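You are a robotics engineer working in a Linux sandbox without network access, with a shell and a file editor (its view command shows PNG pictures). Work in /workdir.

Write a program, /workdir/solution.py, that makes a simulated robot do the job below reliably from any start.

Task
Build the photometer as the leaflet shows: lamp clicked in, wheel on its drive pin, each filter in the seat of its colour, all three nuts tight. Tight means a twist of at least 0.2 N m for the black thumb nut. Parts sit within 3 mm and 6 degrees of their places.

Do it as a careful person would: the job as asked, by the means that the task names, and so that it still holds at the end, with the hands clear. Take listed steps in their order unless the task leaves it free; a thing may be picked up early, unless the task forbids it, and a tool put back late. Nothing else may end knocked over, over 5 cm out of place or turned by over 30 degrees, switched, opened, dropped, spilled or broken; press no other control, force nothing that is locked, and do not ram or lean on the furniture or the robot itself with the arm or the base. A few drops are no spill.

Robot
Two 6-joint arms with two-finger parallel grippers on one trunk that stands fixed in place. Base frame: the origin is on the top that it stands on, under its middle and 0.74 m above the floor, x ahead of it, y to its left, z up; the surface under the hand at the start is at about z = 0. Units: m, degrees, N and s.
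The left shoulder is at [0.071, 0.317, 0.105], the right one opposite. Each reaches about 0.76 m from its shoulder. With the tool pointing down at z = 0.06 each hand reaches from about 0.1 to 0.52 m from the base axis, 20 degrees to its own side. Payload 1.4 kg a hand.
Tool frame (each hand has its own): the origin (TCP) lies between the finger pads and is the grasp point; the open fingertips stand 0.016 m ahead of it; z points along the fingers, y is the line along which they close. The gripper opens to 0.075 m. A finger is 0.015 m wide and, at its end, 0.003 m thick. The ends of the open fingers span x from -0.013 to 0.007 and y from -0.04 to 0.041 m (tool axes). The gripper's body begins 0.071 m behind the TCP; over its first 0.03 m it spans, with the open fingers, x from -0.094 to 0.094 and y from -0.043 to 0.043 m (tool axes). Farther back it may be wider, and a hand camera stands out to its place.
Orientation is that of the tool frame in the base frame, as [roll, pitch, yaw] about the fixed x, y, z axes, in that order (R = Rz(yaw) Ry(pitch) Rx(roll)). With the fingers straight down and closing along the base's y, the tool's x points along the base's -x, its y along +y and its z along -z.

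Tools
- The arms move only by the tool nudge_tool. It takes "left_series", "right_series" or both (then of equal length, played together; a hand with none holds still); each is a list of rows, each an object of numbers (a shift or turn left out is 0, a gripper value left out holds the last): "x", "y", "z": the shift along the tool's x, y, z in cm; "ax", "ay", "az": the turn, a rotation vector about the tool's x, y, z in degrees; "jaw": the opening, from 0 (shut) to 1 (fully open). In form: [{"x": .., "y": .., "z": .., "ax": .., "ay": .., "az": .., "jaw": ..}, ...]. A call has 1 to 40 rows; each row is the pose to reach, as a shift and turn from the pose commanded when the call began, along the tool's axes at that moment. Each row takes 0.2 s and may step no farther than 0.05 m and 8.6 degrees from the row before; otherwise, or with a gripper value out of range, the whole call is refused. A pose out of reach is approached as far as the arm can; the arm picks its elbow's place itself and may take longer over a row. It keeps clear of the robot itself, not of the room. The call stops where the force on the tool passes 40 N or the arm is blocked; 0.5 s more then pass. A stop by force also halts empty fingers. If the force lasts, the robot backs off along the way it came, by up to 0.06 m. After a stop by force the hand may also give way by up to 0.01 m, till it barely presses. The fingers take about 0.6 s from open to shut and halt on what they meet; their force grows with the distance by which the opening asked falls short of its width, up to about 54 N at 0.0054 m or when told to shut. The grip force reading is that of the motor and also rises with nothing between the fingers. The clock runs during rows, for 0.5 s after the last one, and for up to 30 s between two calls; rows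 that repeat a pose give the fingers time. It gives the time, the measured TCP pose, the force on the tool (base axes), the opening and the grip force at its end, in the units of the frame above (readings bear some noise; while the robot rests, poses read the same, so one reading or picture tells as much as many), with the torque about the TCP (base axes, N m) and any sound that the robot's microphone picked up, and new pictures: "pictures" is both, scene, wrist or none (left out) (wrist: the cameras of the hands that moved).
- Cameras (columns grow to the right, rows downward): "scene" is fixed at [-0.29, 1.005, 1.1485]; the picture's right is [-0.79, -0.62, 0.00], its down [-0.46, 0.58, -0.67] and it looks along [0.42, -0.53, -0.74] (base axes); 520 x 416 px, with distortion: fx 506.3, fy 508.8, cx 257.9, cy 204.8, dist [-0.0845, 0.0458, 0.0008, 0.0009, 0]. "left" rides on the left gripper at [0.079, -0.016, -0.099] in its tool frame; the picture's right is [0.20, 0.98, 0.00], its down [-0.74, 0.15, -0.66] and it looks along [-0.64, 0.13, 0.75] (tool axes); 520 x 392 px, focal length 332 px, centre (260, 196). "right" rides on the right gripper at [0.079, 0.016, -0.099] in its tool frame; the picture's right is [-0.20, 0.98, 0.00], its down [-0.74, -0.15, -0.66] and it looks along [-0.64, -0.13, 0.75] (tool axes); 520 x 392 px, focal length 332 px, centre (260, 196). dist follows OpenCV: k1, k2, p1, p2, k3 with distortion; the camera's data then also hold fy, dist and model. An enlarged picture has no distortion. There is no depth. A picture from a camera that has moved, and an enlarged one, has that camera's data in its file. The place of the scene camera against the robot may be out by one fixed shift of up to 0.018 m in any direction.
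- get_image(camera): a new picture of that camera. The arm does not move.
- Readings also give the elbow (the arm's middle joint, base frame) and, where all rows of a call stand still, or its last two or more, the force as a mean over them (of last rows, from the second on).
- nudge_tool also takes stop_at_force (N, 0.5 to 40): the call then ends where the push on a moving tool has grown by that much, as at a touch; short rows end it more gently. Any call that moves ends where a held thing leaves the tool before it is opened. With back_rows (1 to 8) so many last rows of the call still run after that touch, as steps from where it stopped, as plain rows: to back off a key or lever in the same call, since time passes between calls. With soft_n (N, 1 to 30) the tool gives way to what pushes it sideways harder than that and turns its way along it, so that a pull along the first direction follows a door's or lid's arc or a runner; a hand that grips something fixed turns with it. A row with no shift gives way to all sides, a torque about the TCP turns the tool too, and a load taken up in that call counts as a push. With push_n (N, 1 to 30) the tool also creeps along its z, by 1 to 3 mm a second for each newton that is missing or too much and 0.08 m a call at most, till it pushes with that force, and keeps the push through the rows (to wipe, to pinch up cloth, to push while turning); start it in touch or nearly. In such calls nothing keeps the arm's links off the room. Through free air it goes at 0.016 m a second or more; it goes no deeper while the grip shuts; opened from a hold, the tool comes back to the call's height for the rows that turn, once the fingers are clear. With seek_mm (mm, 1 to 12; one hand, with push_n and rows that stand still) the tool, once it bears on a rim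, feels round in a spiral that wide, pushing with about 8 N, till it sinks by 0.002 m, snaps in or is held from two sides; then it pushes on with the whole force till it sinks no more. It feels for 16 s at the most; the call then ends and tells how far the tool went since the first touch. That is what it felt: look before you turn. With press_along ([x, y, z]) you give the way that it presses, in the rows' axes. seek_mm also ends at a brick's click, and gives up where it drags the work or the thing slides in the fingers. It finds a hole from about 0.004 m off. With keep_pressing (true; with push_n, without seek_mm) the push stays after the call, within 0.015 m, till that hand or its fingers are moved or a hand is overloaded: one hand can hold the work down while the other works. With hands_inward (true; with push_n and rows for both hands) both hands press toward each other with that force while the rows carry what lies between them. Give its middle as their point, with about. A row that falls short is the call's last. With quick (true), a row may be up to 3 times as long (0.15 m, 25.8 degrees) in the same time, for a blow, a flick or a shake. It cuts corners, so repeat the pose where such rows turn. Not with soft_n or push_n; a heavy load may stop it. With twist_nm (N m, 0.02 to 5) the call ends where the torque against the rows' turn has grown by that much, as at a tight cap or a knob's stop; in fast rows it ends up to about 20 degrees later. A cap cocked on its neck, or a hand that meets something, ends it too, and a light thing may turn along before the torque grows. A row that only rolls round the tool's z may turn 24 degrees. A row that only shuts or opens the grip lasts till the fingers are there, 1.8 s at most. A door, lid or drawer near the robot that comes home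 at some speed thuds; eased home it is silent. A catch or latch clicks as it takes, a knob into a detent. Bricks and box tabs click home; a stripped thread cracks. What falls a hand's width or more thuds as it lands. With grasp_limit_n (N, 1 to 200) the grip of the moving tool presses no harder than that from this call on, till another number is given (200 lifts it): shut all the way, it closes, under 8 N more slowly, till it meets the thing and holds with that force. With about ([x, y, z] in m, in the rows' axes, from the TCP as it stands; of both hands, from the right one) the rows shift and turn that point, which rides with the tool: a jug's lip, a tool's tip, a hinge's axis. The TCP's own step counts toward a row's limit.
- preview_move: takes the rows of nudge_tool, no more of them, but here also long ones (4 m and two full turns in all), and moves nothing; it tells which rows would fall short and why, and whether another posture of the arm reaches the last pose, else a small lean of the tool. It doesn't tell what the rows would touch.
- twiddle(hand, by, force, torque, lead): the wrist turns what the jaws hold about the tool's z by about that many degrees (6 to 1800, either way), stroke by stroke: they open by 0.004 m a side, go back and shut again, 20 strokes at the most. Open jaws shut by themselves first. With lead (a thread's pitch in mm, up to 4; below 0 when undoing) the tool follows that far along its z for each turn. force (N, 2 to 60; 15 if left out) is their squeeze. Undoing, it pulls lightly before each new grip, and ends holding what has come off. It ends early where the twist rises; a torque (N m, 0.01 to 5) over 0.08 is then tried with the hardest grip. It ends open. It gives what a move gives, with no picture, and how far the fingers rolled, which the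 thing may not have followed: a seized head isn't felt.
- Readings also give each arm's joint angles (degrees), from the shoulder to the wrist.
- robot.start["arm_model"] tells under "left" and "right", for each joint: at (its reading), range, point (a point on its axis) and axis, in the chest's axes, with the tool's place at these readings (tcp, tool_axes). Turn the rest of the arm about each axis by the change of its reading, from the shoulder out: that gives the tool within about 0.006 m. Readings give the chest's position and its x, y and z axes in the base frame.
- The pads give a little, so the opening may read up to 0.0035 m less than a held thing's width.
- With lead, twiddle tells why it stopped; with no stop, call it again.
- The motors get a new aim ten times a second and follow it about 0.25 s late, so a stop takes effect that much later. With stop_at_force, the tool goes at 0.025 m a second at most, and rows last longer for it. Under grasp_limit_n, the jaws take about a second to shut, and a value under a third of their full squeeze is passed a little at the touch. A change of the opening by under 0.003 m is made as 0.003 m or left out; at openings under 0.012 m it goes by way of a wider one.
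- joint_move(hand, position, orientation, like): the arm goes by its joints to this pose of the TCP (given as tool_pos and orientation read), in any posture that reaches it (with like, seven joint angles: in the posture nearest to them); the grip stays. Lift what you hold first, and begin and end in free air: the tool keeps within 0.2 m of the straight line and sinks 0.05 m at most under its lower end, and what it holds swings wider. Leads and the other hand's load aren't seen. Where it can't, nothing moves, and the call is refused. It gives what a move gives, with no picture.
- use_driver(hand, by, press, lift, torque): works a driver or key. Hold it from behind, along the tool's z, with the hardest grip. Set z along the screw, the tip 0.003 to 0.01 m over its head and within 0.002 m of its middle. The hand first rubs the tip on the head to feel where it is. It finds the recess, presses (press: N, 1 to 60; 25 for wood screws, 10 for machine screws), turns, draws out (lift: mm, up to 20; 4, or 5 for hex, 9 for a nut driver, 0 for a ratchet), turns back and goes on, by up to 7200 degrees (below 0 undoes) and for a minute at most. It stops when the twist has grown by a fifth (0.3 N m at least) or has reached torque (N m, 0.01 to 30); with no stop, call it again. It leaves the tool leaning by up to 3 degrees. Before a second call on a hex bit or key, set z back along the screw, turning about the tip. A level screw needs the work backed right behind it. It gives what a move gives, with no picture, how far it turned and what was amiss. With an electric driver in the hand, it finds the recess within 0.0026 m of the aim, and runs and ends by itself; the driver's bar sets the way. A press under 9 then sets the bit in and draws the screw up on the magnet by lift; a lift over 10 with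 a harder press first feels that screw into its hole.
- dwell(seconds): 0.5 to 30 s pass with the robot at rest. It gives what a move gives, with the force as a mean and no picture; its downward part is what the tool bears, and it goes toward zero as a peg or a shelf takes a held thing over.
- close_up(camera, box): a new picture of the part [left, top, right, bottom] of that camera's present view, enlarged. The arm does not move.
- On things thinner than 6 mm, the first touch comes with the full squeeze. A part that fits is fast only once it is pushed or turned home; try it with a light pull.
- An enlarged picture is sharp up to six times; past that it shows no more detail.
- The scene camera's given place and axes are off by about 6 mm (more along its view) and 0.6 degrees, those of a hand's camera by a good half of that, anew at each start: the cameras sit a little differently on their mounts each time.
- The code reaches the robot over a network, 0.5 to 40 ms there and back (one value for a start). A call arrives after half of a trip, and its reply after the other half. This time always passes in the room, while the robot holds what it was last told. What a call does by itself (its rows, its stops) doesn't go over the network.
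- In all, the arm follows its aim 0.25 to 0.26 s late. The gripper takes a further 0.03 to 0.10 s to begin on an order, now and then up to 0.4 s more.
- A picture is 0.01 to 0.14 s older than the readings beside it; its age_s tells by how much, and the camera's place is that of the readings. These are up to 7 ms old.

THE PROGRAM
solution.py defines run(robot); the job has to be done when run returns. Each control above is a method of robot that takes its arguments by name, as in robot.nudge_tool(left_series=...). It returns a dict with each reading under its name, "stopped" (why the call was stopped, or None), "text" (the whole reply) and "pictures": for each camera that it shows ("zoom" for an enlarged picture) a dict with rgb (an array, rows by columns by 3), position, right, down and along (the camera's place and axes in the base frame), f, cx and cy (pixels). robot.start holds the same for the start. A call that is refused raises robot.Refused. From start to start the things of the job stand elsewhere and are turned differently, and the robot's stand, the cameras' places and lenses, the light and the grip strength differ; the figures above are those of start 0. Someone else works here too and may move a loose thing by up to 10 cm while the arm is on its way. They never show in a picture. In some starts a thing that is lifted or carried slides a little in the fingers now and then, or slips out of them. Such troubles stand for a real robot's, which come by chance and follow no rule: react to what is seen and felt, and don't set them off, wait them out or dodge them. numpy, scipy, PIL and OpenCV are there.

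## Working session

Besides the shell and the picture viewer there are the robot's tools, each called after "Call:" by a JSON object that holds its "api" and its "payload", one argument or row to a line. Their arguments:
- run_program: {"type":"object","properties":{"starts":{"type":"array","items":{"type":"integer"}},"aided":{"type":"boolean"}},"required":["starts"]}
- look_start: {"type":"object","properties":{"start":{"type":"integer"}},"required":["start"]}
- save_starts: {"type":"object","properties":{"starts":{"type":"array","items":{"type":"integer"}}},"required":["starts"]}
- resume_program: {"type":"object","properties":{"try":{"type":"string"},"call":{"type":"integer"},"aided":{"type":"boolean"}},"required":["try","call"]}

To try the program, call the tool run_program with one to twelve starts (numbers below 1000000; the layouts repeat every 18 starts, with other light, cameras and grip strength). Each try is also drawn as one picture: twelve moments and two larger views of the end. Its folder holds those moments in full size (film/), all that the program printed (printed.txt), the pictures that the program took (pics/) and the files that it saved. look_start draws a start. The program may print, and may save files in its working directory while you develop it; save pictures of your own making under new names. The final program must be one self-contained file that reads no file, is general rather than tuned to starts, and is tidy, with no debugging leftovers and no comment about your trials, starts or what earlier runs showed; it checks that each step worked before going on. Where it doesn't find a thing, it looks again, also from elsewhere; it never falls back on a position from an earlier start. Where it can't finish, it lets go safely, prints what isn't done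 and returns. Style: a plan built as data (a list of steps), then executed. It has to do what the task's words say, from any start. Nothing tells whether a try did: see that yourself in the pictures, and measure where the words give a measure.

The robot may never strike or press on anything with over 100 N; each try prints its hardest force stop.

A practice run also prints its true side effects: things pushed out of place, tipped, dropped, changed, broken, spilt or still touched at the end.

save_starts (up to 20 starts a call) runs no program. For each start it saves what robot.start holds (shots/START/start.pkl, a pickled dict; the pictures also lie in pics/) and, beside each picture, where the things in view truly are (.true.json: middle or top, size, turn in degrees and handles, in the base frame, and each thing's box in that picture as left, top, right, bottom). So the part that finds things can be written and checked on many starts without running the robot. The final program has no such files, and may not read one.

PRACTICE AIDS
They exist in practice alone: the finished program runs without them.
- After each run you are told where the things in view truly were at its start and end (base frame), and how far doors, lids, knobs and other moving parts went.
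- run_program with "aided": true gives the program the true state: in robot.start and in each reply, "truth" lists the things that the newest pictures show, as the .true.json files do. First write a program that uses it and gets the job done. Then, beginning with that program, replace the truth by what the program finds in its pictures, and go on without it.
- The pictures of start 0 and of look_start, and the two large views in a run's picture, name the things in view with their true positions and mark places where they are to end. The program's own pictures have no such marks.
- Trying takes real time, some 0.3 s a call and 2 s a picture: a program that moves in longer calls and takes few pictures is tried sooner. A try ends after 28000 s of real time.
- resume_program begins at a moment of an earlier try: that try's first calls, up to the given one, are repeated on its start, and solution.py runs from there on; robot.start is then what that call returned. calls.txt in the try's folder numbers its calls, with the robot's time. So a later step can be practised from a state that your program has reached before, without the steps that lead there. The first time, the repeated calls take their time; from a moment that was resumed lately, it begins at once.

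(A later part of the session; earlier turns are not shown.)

View /workdir/v/a.png

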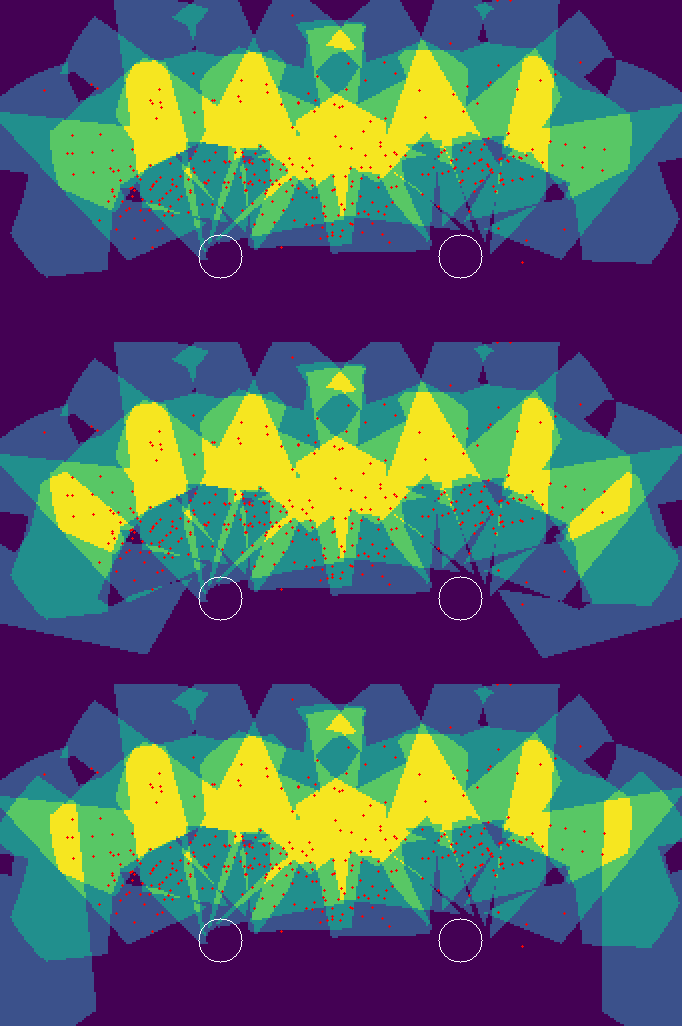

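```bash
cd /workdir; ls; ls dev dev/src; wc -l dev/src/*; cat dev/build.sh; cat dev/drive_solution.py; cat dev/ed.py
```

```text
dev
pics
runs
shots
solution.py
start0
v
dev:
__pycache__
an1.py
an2.py
ba.py
ba_base.py
ba_parts.py
ba_parts2.py
base_fit.pkl
basefits.pkl
build.sh
cal7.pkl
calfits.pkl
colours.pkl
common.py
drive_solution.py
ds.py
e1.py
e2.py
ed.py
foot.py
full.py
hooks.py
ins.py
k1.py
kin0.py
lib.py
maximg.pkl
mont.py
off.py
refit.py
spots.pkl
src
src_v1
st.py
survcal.pkl
sv.py
t1.py
t10.py
t11.py
t12.py
t13.py
t14.py
t15.py
t16.py
t17.py
t18.py
t18d.py
t19.py
t2.py
t3.py
t4.py
t5.py
t6.py
t7.py
t8.py
t9.py
truth.pkl
x0.py
x1.py
x2.py
x3.py
x4.py
x5.py

dev/src:
00_head.py
10_geometry.py
20_things.py
30_vision.py
35_finding.py
40_arm.py
45_moves.py
50_plan.py
60_builder.py
70_builder.py
90_run.py
   19 dev/src/00_head.py
  147 dev/src/10_geometry.py
  183 dev/src/20_things.py
  256 dev/src/30_vision.py
   89 dev/src/35_finding.py
  126 dev/src/40_arm.py
  247 dev/src/45_moves.py
   79 dev/src/50_plan.py
  168 dev/src/60_builder.py
  321 dev/src/70_builder.py
   39 dev/src/90_run.py
 1674 total
#!/bin/sh
cat /workdir/dev/src/*.py > /workdir/dev/lib.py
import sys; sys.path.insert(0,'/workdir/dev')
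import lib as M,hooks
def run(robot): hooks.drive(robot,M)
def sub(path,old,new,count=1):
    path='/workdir/dev/src/'+path;s=open(path).read();assert old in s,(path,old[:60]);open(path,'w').write(s.replace(old,new,count))
def between(path,a,b,new):
    path='/workdir/dev/src/'+path;s=open(path).read();i=s.index(a);j=s.index(b,i) if b else len(s);open(path,'w').write(s[:i]+new+s[j:])
```

```bash
cd /workdir/dev/src; cat 00_head.py 10_geometry.py 20_things.py
```

```text
"""Builds the photometer in the leaflet's order, guided by the two hand cameras.

Lengths are in millimetres, poses are 4 x 4 matrices, and angles are radians
unless they are written as constants times DEG.
"""
from dataclasses import dataclass, field
from functools import cached_property

import cv2
import numpy as np
from numpy.linalg import inv, norm
from scipy.ndimage import grey_closing
from scipy.optimize import least_squares
from scipy.spatial import ConvexHull
from scipy.spatial.transform import Rotation

cv2.setNumThreads(1)
DEG = np.pi / 180


# ------------------------------------------------------------------ geometry

def turn(axis, angle):
    """Pose(s) turned about axis 0, 1 or 2."""
    angle = np.asarray(angle, float)
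    i, j = (axis + 1) % 3, (axis + 2) % 3
    pose = np.zeros(angle.shape + (4, 4)) + np.eye(4)
    pose[..., i, i] = pose[..., j, j] = np.cos(angle)
    pose[..., j, i], pose[..., i, j] = np.sin(angle), -np.sin(angle)
    return pose


def shift(x=0.0, y=0.0, z=0.0):
    """Pose(s) shifted without a turn."""
    place = np.stack(np.broadcast_arrays(x, y, z), -1)
    pose = np.zeros(place.shape[:-1] + (4, 4)) + np.eye(4)
    pose[..., :3, 3] = place
    return pose


def twisted(twist):
    """The pose given by a shift and a rotation vector."""
    pose = shift(*twist[:3])
    pose[:3, :3] = Rotation.from_rotvec(twist[3:]).as_matrix()
    return pose


def twist_of(pose):
    """Shift and rotation vector of one pose or of a row of poses."""
    return np.concatenate([pose[..., :3, 3], Rotation.from_matrix(pose[..., :3, :3]).as_rotvec()], -1)


def carried(pose, points):
    """Points taken from the frame of the pose(s) into the parent frame."""
    return points @ np.swapaxes(pose[..., :3, :3], -1, -2) + pose[..., None, :3, 3]


def yaw_of(pose):
    return np.arctan2(pose[..., 1, 0], pose[..., 0, 0])


def lean_of(pose):
    return np.arccos(np.clip(pose[..., 2, 2], -1, 1))


def levelled(pose):
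    return shift(*pose[:3, 3]) @ turn(2, yaw_of(pose))


def wrapped(angle, period=2 * np.pi):
    return (angle + period / 2) % period - period / 2


def circle(radius, z, count, at=(0, 0)):
    angle = np.arange(count) * 2 * np.pi / count
    return np.c_[at[0] + radius * np.cos(angle), at[1] + radius * np.sin(angle), np.full(count, z)]


class Shape:
    """A thing's visible edges and its solid pieces, in its own frame."""

    def __init__(self):
        self.edges = np.zeros((0, 3, 3))  # point, direction, and the side it is seen from
        self.walls, self.drums, self.blocks = [], [], []

    def rim(self, radius, z, facing=0, at=(0, 0)):
        """A level circle; facing 1 keeps only the half toward the eye, -1 the other half."""
        count = int(np.clip(5 * radius, 20, 100))
        out = circle(1, 0, count)
        return self._add(circle(radius, z, count, at), np.cross([0, 0, 1], out), facing * out)

    def line(self, start, end, facing=(0, 0, 0), step=4):
        span = np.subtract(end, start)
        count = max(3, int(norm(span) / step))
        return self._add(start + np.outer((np.arange(count) + 0.5) / count, span), span / norm(span), facing)

    def wall(self, radius, low, high, at=(0, 0)):
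        """The two outlines of an upright cylinder."""
        self.walls.append((np.array(at), radius, np.linspace(low, high, int(4 + (high - low) / 3))))
        return self

    def drum(self, radius, low, high, at=(0, 0)):
        """A solid upright cylinder."""
        self.drums.append((np.array(at), radius, low, high))
        return self

    def block(self, corners):
        """A convex solid."""
        self.blocks.append(np.unique(ConvexHull(corners).equations.round(6), axis=0))
        return self

    def box(self, xs, ys, zs):
        return self.block([(x, y, z) for x in xs for y in ys for z in zs])

    def _add(self, *columns):
        self.edges = np.concatenate([self.edges, np.stack(np.broadcast_arrays(*columns), 1)])
        return self

    @cached_property
    def points(self):
        """Points all over the shape."""
        return np.vstack([self.edges[::3, 0]] + [circle(radius, z, 10, at) for at, radius, low, high in self.drums
                                                 for z in np.linspace(low, high, 2 + int((high - low) / 20))])

    def outline(self, eye):
        """Points and directions of the edges that face the eye and are not hidden by the shape."""
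        point, direction, facing = self.edges.transpose(1, 0, 2)
        sight = (eye - point) / norm(eye - point, axis=1, keepdims=True)
        seen = (facing * sight).sum(1) >= 0.08 * norm(facing, axis=1)
        points, directions = [point[seen]], [direction[seen]]
        for at, radius, heights in self.walls:
            away = eye[:2] - at
            for side in (-1, 1):
                angle = np.arctan2(away[1], away[0]) + side * np.arccos(min(1, radius / norm(away)))
                points.append(circle(0, 0, len(heights), at + radius * np.array([np.cos(angle), np.sin(angle)])))
                points[-1][:, 2] = heights
                directions.append(np.tile([0, 0, 1.0], (len(heights), 1)))
        points, directions = np.vstack(points), np.vstack(directions)
        seen = ~self.hides(points, eye, -0.3)
        return points[seen], directions[seen]

    def hides(self, points, eye, margin):
        """Which points have a solid, grown by the margin, between them and the eye."""
        hidden = np.zeros(len(points), bool)
        ray = eye - points + 1e-9
        for at, radius, low, high in self.drums:
            ends = (np.array([[low - margin], [high + margin]]) - points[:, 2]) / ray[:, 2]
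            enter, leave = np.clip(np.sort(ends, 0), 0, 1)
            start = points[:, :2] - at
            nearest = np.clip(-(start * ray[:, :2]).sum(1) / (ray[:, :2] ** 2).sum(1), enter, leave)
            hidden |= (leave > enter) & (norm(start + nearest[:, None] * ray[:, :2], axis=1) < radius + margin)
        for planes in self.blocks:
            rate = ray @ planes[:, :3].T
            crossing = (margin - points @ planes[:, :3].T - planes[:, 3]) / rate
            enter = np.where(rate < 0, crossing, 0).max(1).clip(0)
            hidden |= np.where(rate > 0, crossing, 1).min(1).clip(max=1) > enter
        return hidden

    def distance(self, points):
        """How far each point is, at least, from the solids; below zero inside."""
        gaps = [np.maximum(norm(points[..., :2] - at, axis=-1) - radius,
                           np.maximum(low - points[..., 2], points[..., 2] - high))
                for at, radius, low, high in self.drums]
        gaps += [(points @ planes[:, :3].T + planes[:, 3]).max(-1) for planes in self.blocks]
        return np.min(gaps, 0)


# -------------------------------------------------------------------- things

SPINDLE, STUD, DRIVE_PIN = (-30, 0), (18, 0), (-30, -22.5)  # on the base
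POSTS = ((18, 66), (18, -66))
SEAT_COLOURS = ("red", "orange", "yellow", "green", "teal", "blue", "purple", "white")
SEATS = {colour: tuple(at[:2]) for colour, at in zip(SEAT_COLOURS, circle(48, 0, 8))}  # on the wheel
COLOURS = {  # the ranges of hue, of saturation and of brightness against the table
    "red": ((-8, 9), (0.3, 1), (0.4, 9)), "orange": ((17, 31), (0.3, 1), (0.5, 9)),
    "yellow": ((46, 60), (0.3, 1), (0.6, 9)), "green": ((105, 140), (0.25, 1), (0.3, 9)),
    "teal": ((168, 192), (0.25, 1), (0.4, 9)), "blue": ((226, 245), (0.3, 1), (0.4, 9)),
    "purple": ((272, 298), (0.25, 1), (0.35, 9)), "navy": ((209, 222), (0.35, 1), (0.4, 9)),
    "brass": ((34, 50), (0.3, 1), (0.4, 9)), "lamp": ((46, 80), (0.15, 0.65), (0.7, 9)),
    "white": ((0, 360), (0, 0.1), (1.05, 9)), "steel": ((0, 360), (0, 0.3), (0.7, 9)),
    "black": ((0, 360), (0, 0.35), (0, 0.6)), "mirror": ((0, 360), (0, 0.55), (0.7, 9))}


@dataclass(eq=False)
class Kind:
    """What one sort of thing looks like. Its frame lies at the middle of its foot."""
    name: str
    shape: Shape
    radius: float
    height: float
    rings: list = ()  # (radius, height) of the circles that catch the eye from above
    patches: list = ()  # (colour, points of that colour)
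    grip: tuple = ()  # its width where it is gripped, and the fingertips' height above its foot
    ring_at: tuple = (0, 0)
    period: float = 0.0  # the turn after which it looks the same again; 0 if it is round


def base_kind():
    shape = Shape().block([(x * (110 - inset), y * (85 - inset), z) for x in (-1, 1) for y in (-1, 1)
                           for z, inset in ((0, 0), (28, 0), (31.8, 4))])
    for side in (-1, 1):
        shape.line((80.05 + 19.95 * side, -54, 32.2), (80.05 + 19.95 * side, 54, 32.2))
        shape.line((61, 55 * side, 32.2), (99, 55 * side, 32.2))
        for y in (48.65, 19.74, 14.52):
            shape.line((70, y * side, 32.2), (90, y * side, 32.2))
        for y in (-34, 0, 34):
            shape.line((80.12 + 15.32 * side, y - 10, 32.2), (80.12 + 15.32 * side, y + 10, 32.2))
        shape.line((109.6 * side, -75, 30.4), (109.6 * side, 75, 30.4), (-side, 0, 0))
        shape.line((-100, 84.6 * side, 30.4), (100, 84.6 * side, 30.4), (0, -side, 0))
    for at, low, top in ((SPINDLE, 56, 88), (POSTS[0], 32, 100), (POSTS[1], 32, 100)):
        shape.wall(4, low + 2, top - 18, at).rim(3, top, -1, at).drum(4, low, top - 1, at)
    shape.rim(28, 56, at=SPINDLE).drum(28, 53, 56, SPINDLE).rim(19.85, 32, 1, SPINDLE).drum(20, 32, 53, SPINDLE)
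    shape.rim(4, 38, -1, STUD).rim(4.85, 32, 1, STUD).drum(5, 32, 37, STUD)
    frame = [(x, y, 32) for x in (62.4, 97.7) for y in (-40, -17, 17, 40)] + [(80, 52, 32), (80, -52, 32)]
    top = [(x, y, 32) for x in (-95, -70, 45) for y in (-70, -45, 45, 70)]
    return Kind("base", shape, 140, 100, [(28, 56)], [("navy", np.array(frame)), ("white", np.array(top))],
                ring_at=SPINDLE, period=360 * DEG)


def wheel_kind():
    shape = Shape().rim(66, 4, -1).rim(66, 0, 1).drum(66, 0, 4).rim(15, 20).rim(4.55, 20).drum(15, 4, 20)
    shape.rim(5.25, 4.2, at=(0, -22.5))
    patches = [("black", circle(60, 4, 16)[1::2])]
    for colour, at in SEATS.items():
        shape.rim(13.9, 9, -1, at).rim(13.9, 4, 1, at).rim(10.9, 9, at=at).drum(13.9, 4, 9, at)
        patches.append((colour, circle(12.4, 9, 8, at)))
    return Kind("wheel", shape, 66, 20, [(66, 3)], patches, (30, 8), period=360 * DEG)


def bridge_kind():
    shape = Shape().box((-19, 19), (-80, 80), (0, 8)).rim(18.6, 24).rim(16.07, 24).drum(18.6, 8, 24)
    for side in (-1, 1):
        for z, facing in ((8, -side), (0, side)):
            shape.line((19 * side, -77, z), (19 * side, 77, z), (facing, 0, 0))
            shape.line((-17, 80 * side, z), (17, 80 * side, z), (0, facing, 0))
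        shape.rim(4.95, 8, at=(0, 66 * side))
    plate = [(x, y, 8) for x in (-12, 12) for y in (-72, -55, -40, 40, 55, 72)]
    return Kind("bridge", shape, 82, 24, [(18.6, 24), (16, 24)], [("navy", np.array(plate))], (37.2, 12),
                period=180 * DEG)


def filter_kind(colour):
    shape = Shape().rim(10, 15.4).rim(6.94, 16).rim(10, 1.1, 1).wall(10, 2, 14).drum(10, 1.1, 15.4)
    return Kind(colour + " filter", shape, 10, 16, [(10, 15.4)], [(colour, circle(8.4, 16, 12))], (20, 7.5))


BASE, WHEEL, BRIDGE = base_kind(), wheel_kind(), bridge_kind()
FILTERS = {colour: filter_kind(colour) for colour in SEAT_COLOURS}
PLUG = Kind("lamp plug",
            Shape().rim(5, 16.2).rim(9, 14.8).rim(9, 0, 1).wall(9, 1, 13).drum(9, 0, 14.8),
            9, 16, [(9, 14.8), (5, 16.2)], [("lamp", circle(2.5, 16.2, 6)), ("brass", circle(7.3, 16, 10))], (18, 4))
DIFFUSER = Kind("diffuser",
                Shape().rim(13, 13).rim(13, 0, 1).wall(13, 1, 12).drum(13, 0, 13),
                13, 14, [(13, 13)], [("white", np.vstack([circle(10, 13.5, 8), circle(4, 14, 4)]))], (26, 3.5))
NUT = Kind("thumb nut",
           Shape().rim(7.25, 16).rim(4.35, 16).rim(13.4, 14.6, -1).rim(13.4, 5, 1).drum(13.3, 5, 14.6).drum(7.2, 0, 16),
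           13.5, 16, [(13.3, 14.6), (7.2, 16)], [("black", circle(10, 16, 10)), ("brass", circle(5.8, 16, 8))], (27, 4.5))
SPACER = Kind("spacer",
              Shape().rim(9, 48).rim(5.66, 48).rim(9, 0, 1).wall(9, 2, 46).drum(9, 0, 48),
              9, 48, [(9, 48), (5, 48)], [("steel", circle(7.3, 48, 8)), ("black", circle(1.5, 48, 4))], (18, 32))
VIAL = Kind("vial",
            Shape().rim(15.7, 52.1).rim(14.5, 29.85, 1).rim(14.5, 1.8, 1).wall(14.5, 3, 28).wall(16, 38, 50)
            .drum(14.5, 0, 37).drum(15.6, 37, 52.1),
            16, 53, [(15.7, 52.1)], [("white", np.vstack([circle(12, 53, 8), circle(5, 53, 4)]))], (32, 37))
HOOD = Kind("hood",
            Shape().rim(12, 62.3).rim(23, 60, -1).rim(21, 62, 1).rim(23, 0, 1).wall(23, 2, 58).drum(23, 0, 60),
            23, 62, [(23, 60), (12, 62.3)], [("black", circle(17, 62, 12)), ("mirror", circle(6, 62.3, 6))], (46, 42))
POLE = Kind("camera pole", Shape().drum(52, 0, 50).drum(42, 0, 110).drum(35, 0, 200, (-25, 0)).drum(45, 0, 500, (-65, 0)),
            110, 500)
SHOULDER = Kind("shoulder", Shape().drum(55, 0, 140), 55, 140)
PILLAR = Kind("backdrop", Shape().drum(40, 0, 90).drum(40, 0, 280, (25, 0)), 65, 280)

FINGER = np.array([  # along the tool's z: how far back a finger reaches in x, and its thickness
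    (-71, -94, 28), (-54, -94, 23), (-47, -72, 20), (-40, -60, 17), (-27, -45, 12), (-13, -31, 7), (3, -17, 4.5),
    (16.3, -5, 2.5)])


def hand_shape(opening):
    """The fingers and what else of the hand its camera sees, in the tool's frame."""
    shape = Shape().box((-94, 12), (-70, 70), (-140, -58))
    for side in (-1, 1):
        for sections in (FINGER[5:], FINGER[3:6], FINGER[1:4]):
            shape.block([(x, side * (opening / 2 + y), z) for z, back, thickness in sections
                         for x in (7.5, back) for y in (0, thickness)])
    return shape


def hand_points(opening, side):
    """Points all over the hand, in the tool's frame."""
    points = []
    for z in (16.3, 12, 8, 3, -2, -8, -13, -20, -27, -34, -40, -47, -54):
        back, thickness = (np.interp(z, FINGER[:, 0], column) for column in FINGER.T[1:])
        points += [(x, sign * (opening / 2 + y), z) for x in np.linspace(back, 7, 4 if z > 0 else 6 if z > -30 else 8)
                   for y in (0, thickness) for sign in (-1, 1)]
    points += [(x, y, z) for x in np.linspace(-94, 10, 8) for y in np.linspace(-43, 43, 7) for z in (-71, -101)]
    camera = np.array([84, -16 if side == "left" else 16, -103])
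    points += [camera + (x, y, z) for x in (-15, 15) for y in (-15, 0, 15) for z in (-15, 15)]
    return np.vstack([points, np.linspace(camera, (-10, 0, -140), 6)]
                     + [circle(36, z, 8, (-44, 0)) for z in (-140, -180)])


def open_fingers():
    """The outline of the fully open fingers against the table, in the tool's frame."""
    shape = Shape()
    outside = np.array([(6.29, 39.94, 15.56), (7.36, 44.14, -12.74), (8.29, 54.49, -40)])
    inside = np.array([(5.94, 37.5, 16.2), (-4.9, 37.5, 16.51), (-16.81, 37.5, 3.38), (-28.68, 37.5, -14)])
    for corners in (outside, inside, outside * [1, -1, 1], inside * [1, -1, 1]):
        for start, end in zip(corners, corners[1:]):
            shape.line(start, end, step=1.5)
    return shape


@dataclass(eq=False)
class Thing:
    kind: Kind
    pose: np.ndarray
    lost: bool = False  # it is no longer known to be at that pose

    @property
    def place(self):
        return self.pose[:3, 3]

    @property
    def upright(self):
        return lean_of(self.pose) < 4 * DEG

    @property
    def solid(self):
        return self.kind.shape, self.pose

    @property
    def points(self):
        return carried(self.pose, self.kind.shape.points)

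    def distance(self, points):
        return self.kind.shape.distance(carried(inv(self.pose), points))


def joined(things, frame):
    """One shape for all these upright things, in the given frame."""
    whole = Shape()
    for thing in things:
        shape, pose = thing.kind.shape, inv(frame) @ thing.pose
        spin, side, rise = pose[:2, :2], pose[:2, 3], pose[2, 3]
        whole.edges = np.concatenate([whole.edges, shape.edges @ pose[:3, :3].T + np.outer([1, 0, 0], pose[:3, 3])])
        whole.walls += [(spin @ at + side, radius, heights + rise) for at, radius, heights in shape.walls]
        whole.drums += [(spin @ at + side, radius, low + rise, high + rise) for at, radius, low, high in shape.drums]
        whole.blocks += [planes @ inv(pose) for planes in shape.blocks]
    return whole
```

```bash
cd /workdir/dev/src; cat 30_vision.py 35_finding.py
```

```text
# -------------------------------------------------------------------- vision

def sample(image, pixels):
    pixels = pixels.astype(np.float32)
    return cv2.remap(image, pixels[..., 0], pixels[..., 1], cv2.INTER_LINEAR)


def edge_field(image, floor):
    """Edges as vectors at twice their angle: long where an edge is clear, whatever its sign."""
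    gx, gy = cv2.Sobel(image, -1, 1, 0, scale=1 / 8), cv2.Sobel(image, -1, 0, 1, scale=1 / 8)
    xx, yy, xy = (cv2.transform(a * b, np.ones((1, 3))) for a, b in ((gx, gx), (gy, gy), (gx, gy)))
    return np.dstack([xx - yy, 2 * xy]) / (xx + yy + floor ** 2)[..., None]


class Picture:
    """One picture with its lens, the camera's pose and the hand that shows in it."""

    def __init__(self, data, eye, hand=None, grey=None):
        self.data, self.grey, self.colour_maps = data, grey, {}
        self.focal, self.centre = data["f"], np.array([data["cx"], data["cy"]]) - 0.5
        self.size = np.array(data["rgb"].shape[1::-1])
        self.eye, self.hand = eye, hand

    def forget(self):
        """Frees the memory that all that was worked out from the picture takes."""
        self.colour_maps.clear()
        for name in ("rgb", "edges", "hsv", "plan"):
            vars(self).pop(name, None)

    @cached_property
    def rgb(self):
        return cv2.GaussianBlur(self.data["rgb"].astype(np.float32), (0, 0), 0.8)

    @cached_property
    def grain(self):
        """The slope of brightness that noise alone gives."""
        return max(0.5, float(np.median(norm(cv2.Sobel(self.rgb, -1, 1, 0, scale=1 / 8)[::3, ::3], axis=2))))

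    @cached_property
    def edges(self):
        return edge_field(self.rgb, 3 * self.grain)

    @cached_property
    def hsv(self):
        return cv2.split(cv2.cvtColor(self.rgb / np.float32(self.grey), cv2.COLOR_RGB2HSV))

    @cached_property
    def clear(self):
        """1 where the hand leaves the view free."""
        u, v = np.meshgrid(*((np.arange(0, size, 4) + 1.5 - at) / self.focal for size, at in zip(self.size, self.centre)))
        view = inv(self.hand[1]) @ self.eye
        far = carried(view, 1000 * np.c_[u.ravel(), v.ravel(), np.ones(u.size)])
        free = ~self.hand[0].hides(far, view[:3, 3], 1).reshape(u.shape)
        return cv2.resize(free.astype(np.float32), tuple(self.size))

    def colour_map(self, colour):
        """For each pixel, from 0 to 1, how well it fits the colour."""
        if colour not in self.colour_maps:
            hue, saturation, brightness = self.hsv
            ranges = COLOURS[colour]
            hue = wrapped(hue - np.float32(np.mean(ranges[0])), 360) + np.float32(np.mean(ranges[0]))
            outside = [np.maximum(np.maximum(low - value, value - high), 0) / softness for value, (low, high), softness
                       in zip((hue, saturation, brightness), ranges, (3, 0.08, 0.15))]
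            self.colour_maps[colour] = np.exp(-sum(each ** 2 for each in outside)) * self.clear
        return self.colour_maps[colour]

    def likeness(self, kind, poses):
        """For each pose, from 0 to 1, how well the picture has the colours of a thing that stands there."""
        shares = []
        for colour, points in kind.patches:
            pixels = self.project(carried(poses, points))
            found, seen = sample(self.colour_map(colour), pixels), sample(self.clear, pixels)
            shares.append((found.mean(1) + 0.03) / (seen.mean(1) + 0.1))
        return np.prod(shares, 0) ** (1 / len(shares))

    @cached_property
    def plan(self):
        return Plan(self)

    def sees(self, points):
        """Which far points are in the frame and beside the hand."""
        return sample(self.clear, self.project(points)[None])[0] > 0.5

    def project(self, points):
        local = carried(inv(self.eye), points)
        return self.centre + self.focal * local[..., :2] / np.maximum(local[..., 2:], 1)

    def shows(self, points, others=(), margin=2.0):
        """Which points are in the frame and hidden neither by the hand nor by other (shape, pose) pairs."""
        pixels = self.project(points)
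        seen = ((pixels > 3) & (pixels < self.size - 4)).all(1)
        for shape, pose, grown in [(*other, 0.5) for other in others] + ([(*self.hand, margin)] if self.hand else []):
            back = inv(pose)
            seen &= ~shape.hides(carried(back, points), (back @ self.eye)[:3, 3], grown)
        return seen


class Outline:
    """A shape's visible edge points in one picture, and how they move with the shape."""

    def __init__(self, picture, shape, pose, others, margin):
        self.picture = picture
        points, directions = shape.outline((inv(pose) @ picture.eye)[:3, 3])
        seen = picture.shows(carried(pose, points), others, margin)
        points, directions = points[seen], directions[seen]
        view = inv(picture.eye) @ pose
        local = carried(view, points)
        self.pixels = picture.project(carried(pose, points))
        self.scale = picture.focal / local[:, 2]
        lens = np.zeros((len(points), 2, 3))
        lens[:, 0, 0] = lens[:, 1, 1] = 1
        lens[:, :, 2] = -local[:, :2] / local[:, 2:]
        by_shift = self.scale[:, None, None] * lens @ view[:3, :3]
        self.motion = np.concatenate([by_shift, np.cross(points[:, None], by_shift)], 2)
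        along = np.einsum("nij,nj->ni", by_shift, directions)
        self.along = along / norm(along, axis=1, keepdims=True)
        self.across = self.along[:, ::-1] * [-1, 1]

    def agreement(self, twists, blur):
        """How well the picture's edges follow the outline after each of the twists."""
        edges = cv2.GaussianBlur(self.picture.edges, (0, 0), blur) if blur else self.picture.edges
        found = sample(edges, self.pixels + np.tensordot(twists, self.motion, (1, 2)))
        x, y = self.across.T
        return (found * np.c_[x * x - y * y, 2 * x * y]).sum(2).mean(1)

    def misses(self, reach):
        """How far across the outline the likeliest edge lies, in pixels, and how clear it is."""
        steps = np.arange(-reach - 1.5, reach + 1.6, 0.5)
        grid = self.pixels[:, None] + steps[:, None] * self.across[:, None]
        profile = sum(sample(self.picture.rgb, grid + k * self.along[:, None]) for k in (-1.5, 0, 1.5))
        slope = norm(profile[:, 4:] - profile[:, :-4], axis=2) / 6
        before, here, after = slope[:, :-2], slope[:, 1:-1], slope[:, 2:]
        merit = np.sqrt(here) * (here >= after) * (here > before) * np.exp(-1.4 * (steps[3:-3] / reach) ** 2)
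        best = np.arange(len(merit)), merit.argmax(1)
        before, here, after = before[best], here[best], after[best]
        miss = steps[3:-3][best[1]] + 0.25 * (before - after) / np.minimum(before - 2 * here + after, -1e-6)
        return miss, (merit[best] > 0) * here ** 2 / (here ** 2 + (3 * self.picture.grain) ** 2)


@dataclass
class Fit:
    pose: np.ndarray
    quality: float = 0.0  # from 0 for no likeness to 1 for every edge in place
    count: int = 0  # edge points in view
    certainty: np.ndarray = None  # inverse covariance of a twist of the pose, from the pictures alone

    def good(self, quality=0.3, count=25):
        return self.quality > quality and self.count >= count


def slack(shifts, turns, frame=np.eye(4)):
    """The twists by which a guess may be off: millimetres along and degrees about the axes of a frame."""
    axes = frame[:3, :3]
    twists = np.block([[axes, np.cross(frame[:3, 3], axes.T).T], [np.zeros((3, 3)), axes]])
    return twists * np.r_[np.broadcast_to(shifts, 3), np.broadcast_to(turns, 3) * DEG]


def search(outline, spread):
    """The twist, within about twice the spread, that lays the outline best on the picture's edges."""
    random = np.random.default_rng(0)
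    motion = outline.motion @ spread
    squares, axes = np.linalg.eigh(np.einsum("nij,nik->jk", motion, motion) / len(motion))
    squares = abs(squares)
    seeds, width = np.zeros((1, 6)), 1.5 * np.sqrt(squares[-1])
    cell = width / 2
    while width > 1:
        steps = random.normal(size=(1200, 6)) / np.sqrt(0.7 + squares / width ** 2) @ axes.T
        tries = np.vstack([seeds, seeds[random.integers(len(seeds), size=len(steps))] + steps])
        merit = outline.agreement(tries @ spread.T, max(0.8, width / 5)) * np.exp(-0.01 * (tries ** 2).sum(1))
        tries = tries[np.argsort(-merit)]
        rivals = np.unique(np.round(tries @ axes * np.sqrt(squares) / cell)[:, -2:], axis=0, return_index=True)[1]
        seeds, width = np.vstack([tries[:10], tries[np.sort(rivals)[1:9]]]), 0.65 * width
    return spread @ seeds[0]


def fit(shape, guess, spread, pictures, others=(), margin=2.0):
    """Lays a shape on the pictures' edges, from a guess and the slack that it has."""
    def outlines(pose):
        every = [Outline(picture, shape, pose, others, margin) for picture in pictures]
        return [outline for outline in every if len(outline.pixels) >= 8]

    first = outlines(guess)
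    if not first:
        return Fit(guess)
    pose, certainty = guess @ twisted(search(first[0], spread)), None
    for reach in (5, 4, 4, 3, 3, 2, 2, 2):
        rows, misses = [np.zeros((0, 6))], [[]]
        for outline in outlines(pose):
            miss, clear = outline.misses(reach)
            noise = np.hypot(0.5, 0.15 * outline.scale)
            weight = np.sqrt(clear / (1 + (miss / np.maximum(noise, reach - 2.0)) ** 2)) / noise
            rows.append(weight[:, None] * np.einsum("ni,nij->nj", outline.across, outline.motion))
            misses.append(weight * miss)
        rows, prior = np.vstack(rows), inv(spread @ spread.T)
        certainty = rows.T @ rows
        pull = rows.T @ np.concatenate(misses) - prior @ twist_of(inv(guess) @ pose)
        pose = pose @ twisted(np.linalg.solve(certainty + prior, pull))
    last = outlines(pose)
    counts = [len(outline.pixels) for outline in last]
    quality = np.dot([outline.agreement(np.zeros((1, 6)), 0)[0] for outline in last], counts) / max(1, sum(counts))
    return Fit(pose, quality, sum(counts), certainty)


def ring_scores(edges, radius):
    """For each pixel, how well the edges round it make a circle of that radius."""
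    y, x = np.mgrid[-int(radius) - 2:int(radius) + 3, -int(radius) - 2:int(radius) + 3] + 1e-6
    band = np.exp(-((np.hypot(x, y) - radius) / max(0.7, 0.03 * radius)) ** 2)
    band /= band.sum() * (x * x + y * y)
    return cv2.filter2D(edges[0], -1, band * (x * x - y * y)) + cv2.filter2D(edges[1], -1, band * 2 * x * y)


class Plan:
    """A picture redrawn as if the camera looked straight down, so that level circles are round."""

    def __init__(self, picture):
        self.picture, self.known = picture, {}
        focal, (cx, cy) = picture.focal, picture.centre
        lens = np.array([[focal, 0, cx], [0, focal, cy], [0, 0, 1]]) @ picture.eye[:3, :3].T
        corners = np.array([(u, v, 1) for u in (0, picture.size[0]) for v in (0, picture.size[1])]) @ inv(lens).T
        corners = focal * np.clip(corners[:, :2] / np.maximum(-corners[:, 2:], 1e-3), -1.5, 1.5)
        self.origin = corners.min(0)
        size = np.maximum(corners.max(0) - self.origin, 8).astype(int)
        warp = lens @ [[1, 0, self.origin[0]], [0, 1, self.origin[1]], [0, 0, -focal]]
        image = cv2.warpPerspective(picture.rgb, warp, tuple(size), flags=cv2.INTER_LINEAR | cv2.WARP_INVERSE_MAP)
        self.edges = cv2.split(edge_field(image, 3 * picture.grain))

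    def circles(self, rings, floor):
        """Places (x, y, score) where such rings show on a thing that stands at the floor's height."""
        key = tuple(rings), floor
            eye, focal = self.picture.eye[:3, 3], self.picture.focal
            depth = max(eye[2] - floor - rings[0][1], 40)
            scores = sum(ring_scores(self.edges, radius * focal / depth) for radius, _ in rings) / len(rings)
            v, u = np.nonzero((scores >= cv2.dilate(scores, np.ones((7, 7)))) & (scores > 0.2))
            best = np.argsort(-scores[v, u])[:40]
            self.known[key] = np.c_[eye[:2] + (np.c_[u, v] + self.origin) * depth / focal, scores[v, u]][best]

    def spots(self, kind, floor):
        """The likeliest poses of such a thing, best first, each with a score from 0 to 1."""
        circles = self.circles(kind.rings, floor)
        if not len(circles):
            return []
        yaws = np.arange(0, kind.period + 1e-9, 3 * DEG)
        poses = shift(circles[:, :1], circles[:, 1:2], floor) @ turn(2, yaws) @ shift(*-np.array(kind.ring_at))
        likeness = self.picture.likeness(kind, poses.reshape(-1, 4, 4)).reshape(len(circles), -1)
        scores, best = likeness.max(1) * circles[:, 2], likeness.argmax(1)
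        return [(scores[i], poses[i, best[i]]) for i in np.argsort(-scores)[:6] if likeness[i, best[i]] > 0.35]


def table_grey(pictures):
    """The colour that a camera gives to the grey table."""
    pixels = np.vstack([picture.rgb[:250:4, ::4].reshape(-1, 3) for picture in pictures])
    pixels = pixels[(pixels.min(1) > np.maximum(60, 0.7 * pixels.max(1))) & (pixels.max(1) < 240)]
    return np.median(pixels / pixels.mean(1, keepdims=True), 0) * np.median(pixels.mean(1))


# ------------------------------------------------------------ finding things

FLOOR = 2.0  # between the table and the bottom of a tray
TABLE = np.stack(np.meshgrid(np.arange(0, 701, 5.0), np.arange(-850, 851, 5.0), 0.0, indexing="ij"), -1)[:, :, 0]


def on_table(pose):
    return -50 < pose[0, 3] < 720 and abs(pose[1, 3]) < 900


def bare_table(pictures):
    """For each point of TABLE, 1 if most of the pictures that show it show plain grey there."""
    plain = seen = 0
    for picture in pictures:
        _, saturation, brightness = picture.hsv
        smooth = cv2.blur(norm(picture.edges, axis=2), (5, 5)) < 0.3
        pixels = picture.project(TABLE)
        plain += sample(picture.clear * (smooth & (saturation < 0.12) & (abs(brightness - 0.9) < 0.35)), pixels)
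        seen += sample(picture.clear, pixels)
        picture.forget()
    return cv2.medianBlur(np.uint8(plain > 0.55 * seen), 5)


def backdrop(bare, parts):
    """Pillars that stand for the leaflet and for whatever else lies behind the bare table and the parts."""
    free = bare > 0
    for thing in parts:
        free |= thing.distance(TABLE + (0, 0, 2)) < 35
    ends = grey_closing(np.where(free, TABLE[..., 0], 0).max(0), 40)
    return [Thing(PILLAR, shift(x + 55, y)) for x, y in zip(ends[::6], TABLE[0, ::6, 1]) if 450 < x < 680]


def sightings(kind, picture):
    """(score, pose) for each spot in the picture that looks like such a thing, best first."""
    found = []
    for score, pose in picture.plan.spots(kind, FLOOR):
        if score > 0.25 and on_table(pose):
            laid = fit(kind.shape, pose, slack((2, 2, 3), (1, 1, 3)), [picture])
            standing = np.exp(-((laid.pose[2, 3] - FLOOR) / 12) ** 2)
            found.append((laid.quality * picture.likeness(kind, laid.pose[None])[0] * standing, laid.pose))
    return sorted(found, key=lambda each: -each[0])


def votes(kind, pictures, seen):
    """(score, thing) for each place where the pictures agree on such a thing, given what is seen in each."""
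    top = circle(kind.rings[0][0], kind.rings[0][1], 6, kind.ring_at)
    result = []
    for _, pose in sum(seen, []):
        scores, weights, poses = [], [], []
        for picture, each in zip(pictures, seen):
            away = norm(picture.eye[:3, 3] - pose[:3, 3])
            near = [(score, other) for score, other in each if norm(other[:2, 3] - pose[:2, 3]) < 4 + away / 60]
            if near or picture.sees(carried(pose, top)).all():
                score, other = near[0] if near else (0, pose)
                scores.append(score), weights.append(min(2, (450 / away) ** 4)), poses.append(other)
        merit = np.multiply(scores, weights)
        agreed = levelled(poses[merit.argmax()])
        agreed[:3, 3] = np.average([other[:3, 3] for other in poses], 0, merit + 1e-6)
        result.append((0.75 * merit.sum() / (sum(weights) + 0.3) + 0.25 * max(scores), Thing(kind, agreed)))
    return result


def find_things(kinds, pictures, known, wanted=lambda thing: True):
    """The best match for each of the kinds among what stands on the table, where no other thing does."""
    seen = {kind: [] for kind in kinds}
    for picture in pictures:
        for kind in seen:
            seen[kind].append(sightings(kind, picture))
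        picture.forget()
    candidates = [vote for kind in seen for vote in votes(kind, pictures, seen[kind]) if vote[0] > 0.35 and wanted(vote[1])]
    missing, found = list(kinds), []
    for score, thing in sorted(candidates, key=lambda vote: -vote[0] - bool(vote[1].kind.period)):
        foot = thing.place + [0, 0, 1.0]
        if thing.kind in missing and all(other.distance(foot[None])[0] > 4 for other in known + found):
            missing.remove(thing.kind)
            found.append(thing)
    return found


def find_base(picture, guess=None):
    """The base's fit in a picture whose camera may be some degrees off, or None."""
    guesses = [pose for _, pose in picture.plan.spots(BASE, 0)[:2] if on_table(pose)] if guess is None else [guess]
    for pose in guesses:
        laid = fit(BASE.shape, pose, slack((3, 3, 10) if guess is None else 10, 2), [picture], margin=5)
        if laid.good(0.6, 150):
            return fit(BASE.shape, laid.pose, slack(3, 2), [picture], margin=5)
    return None
```

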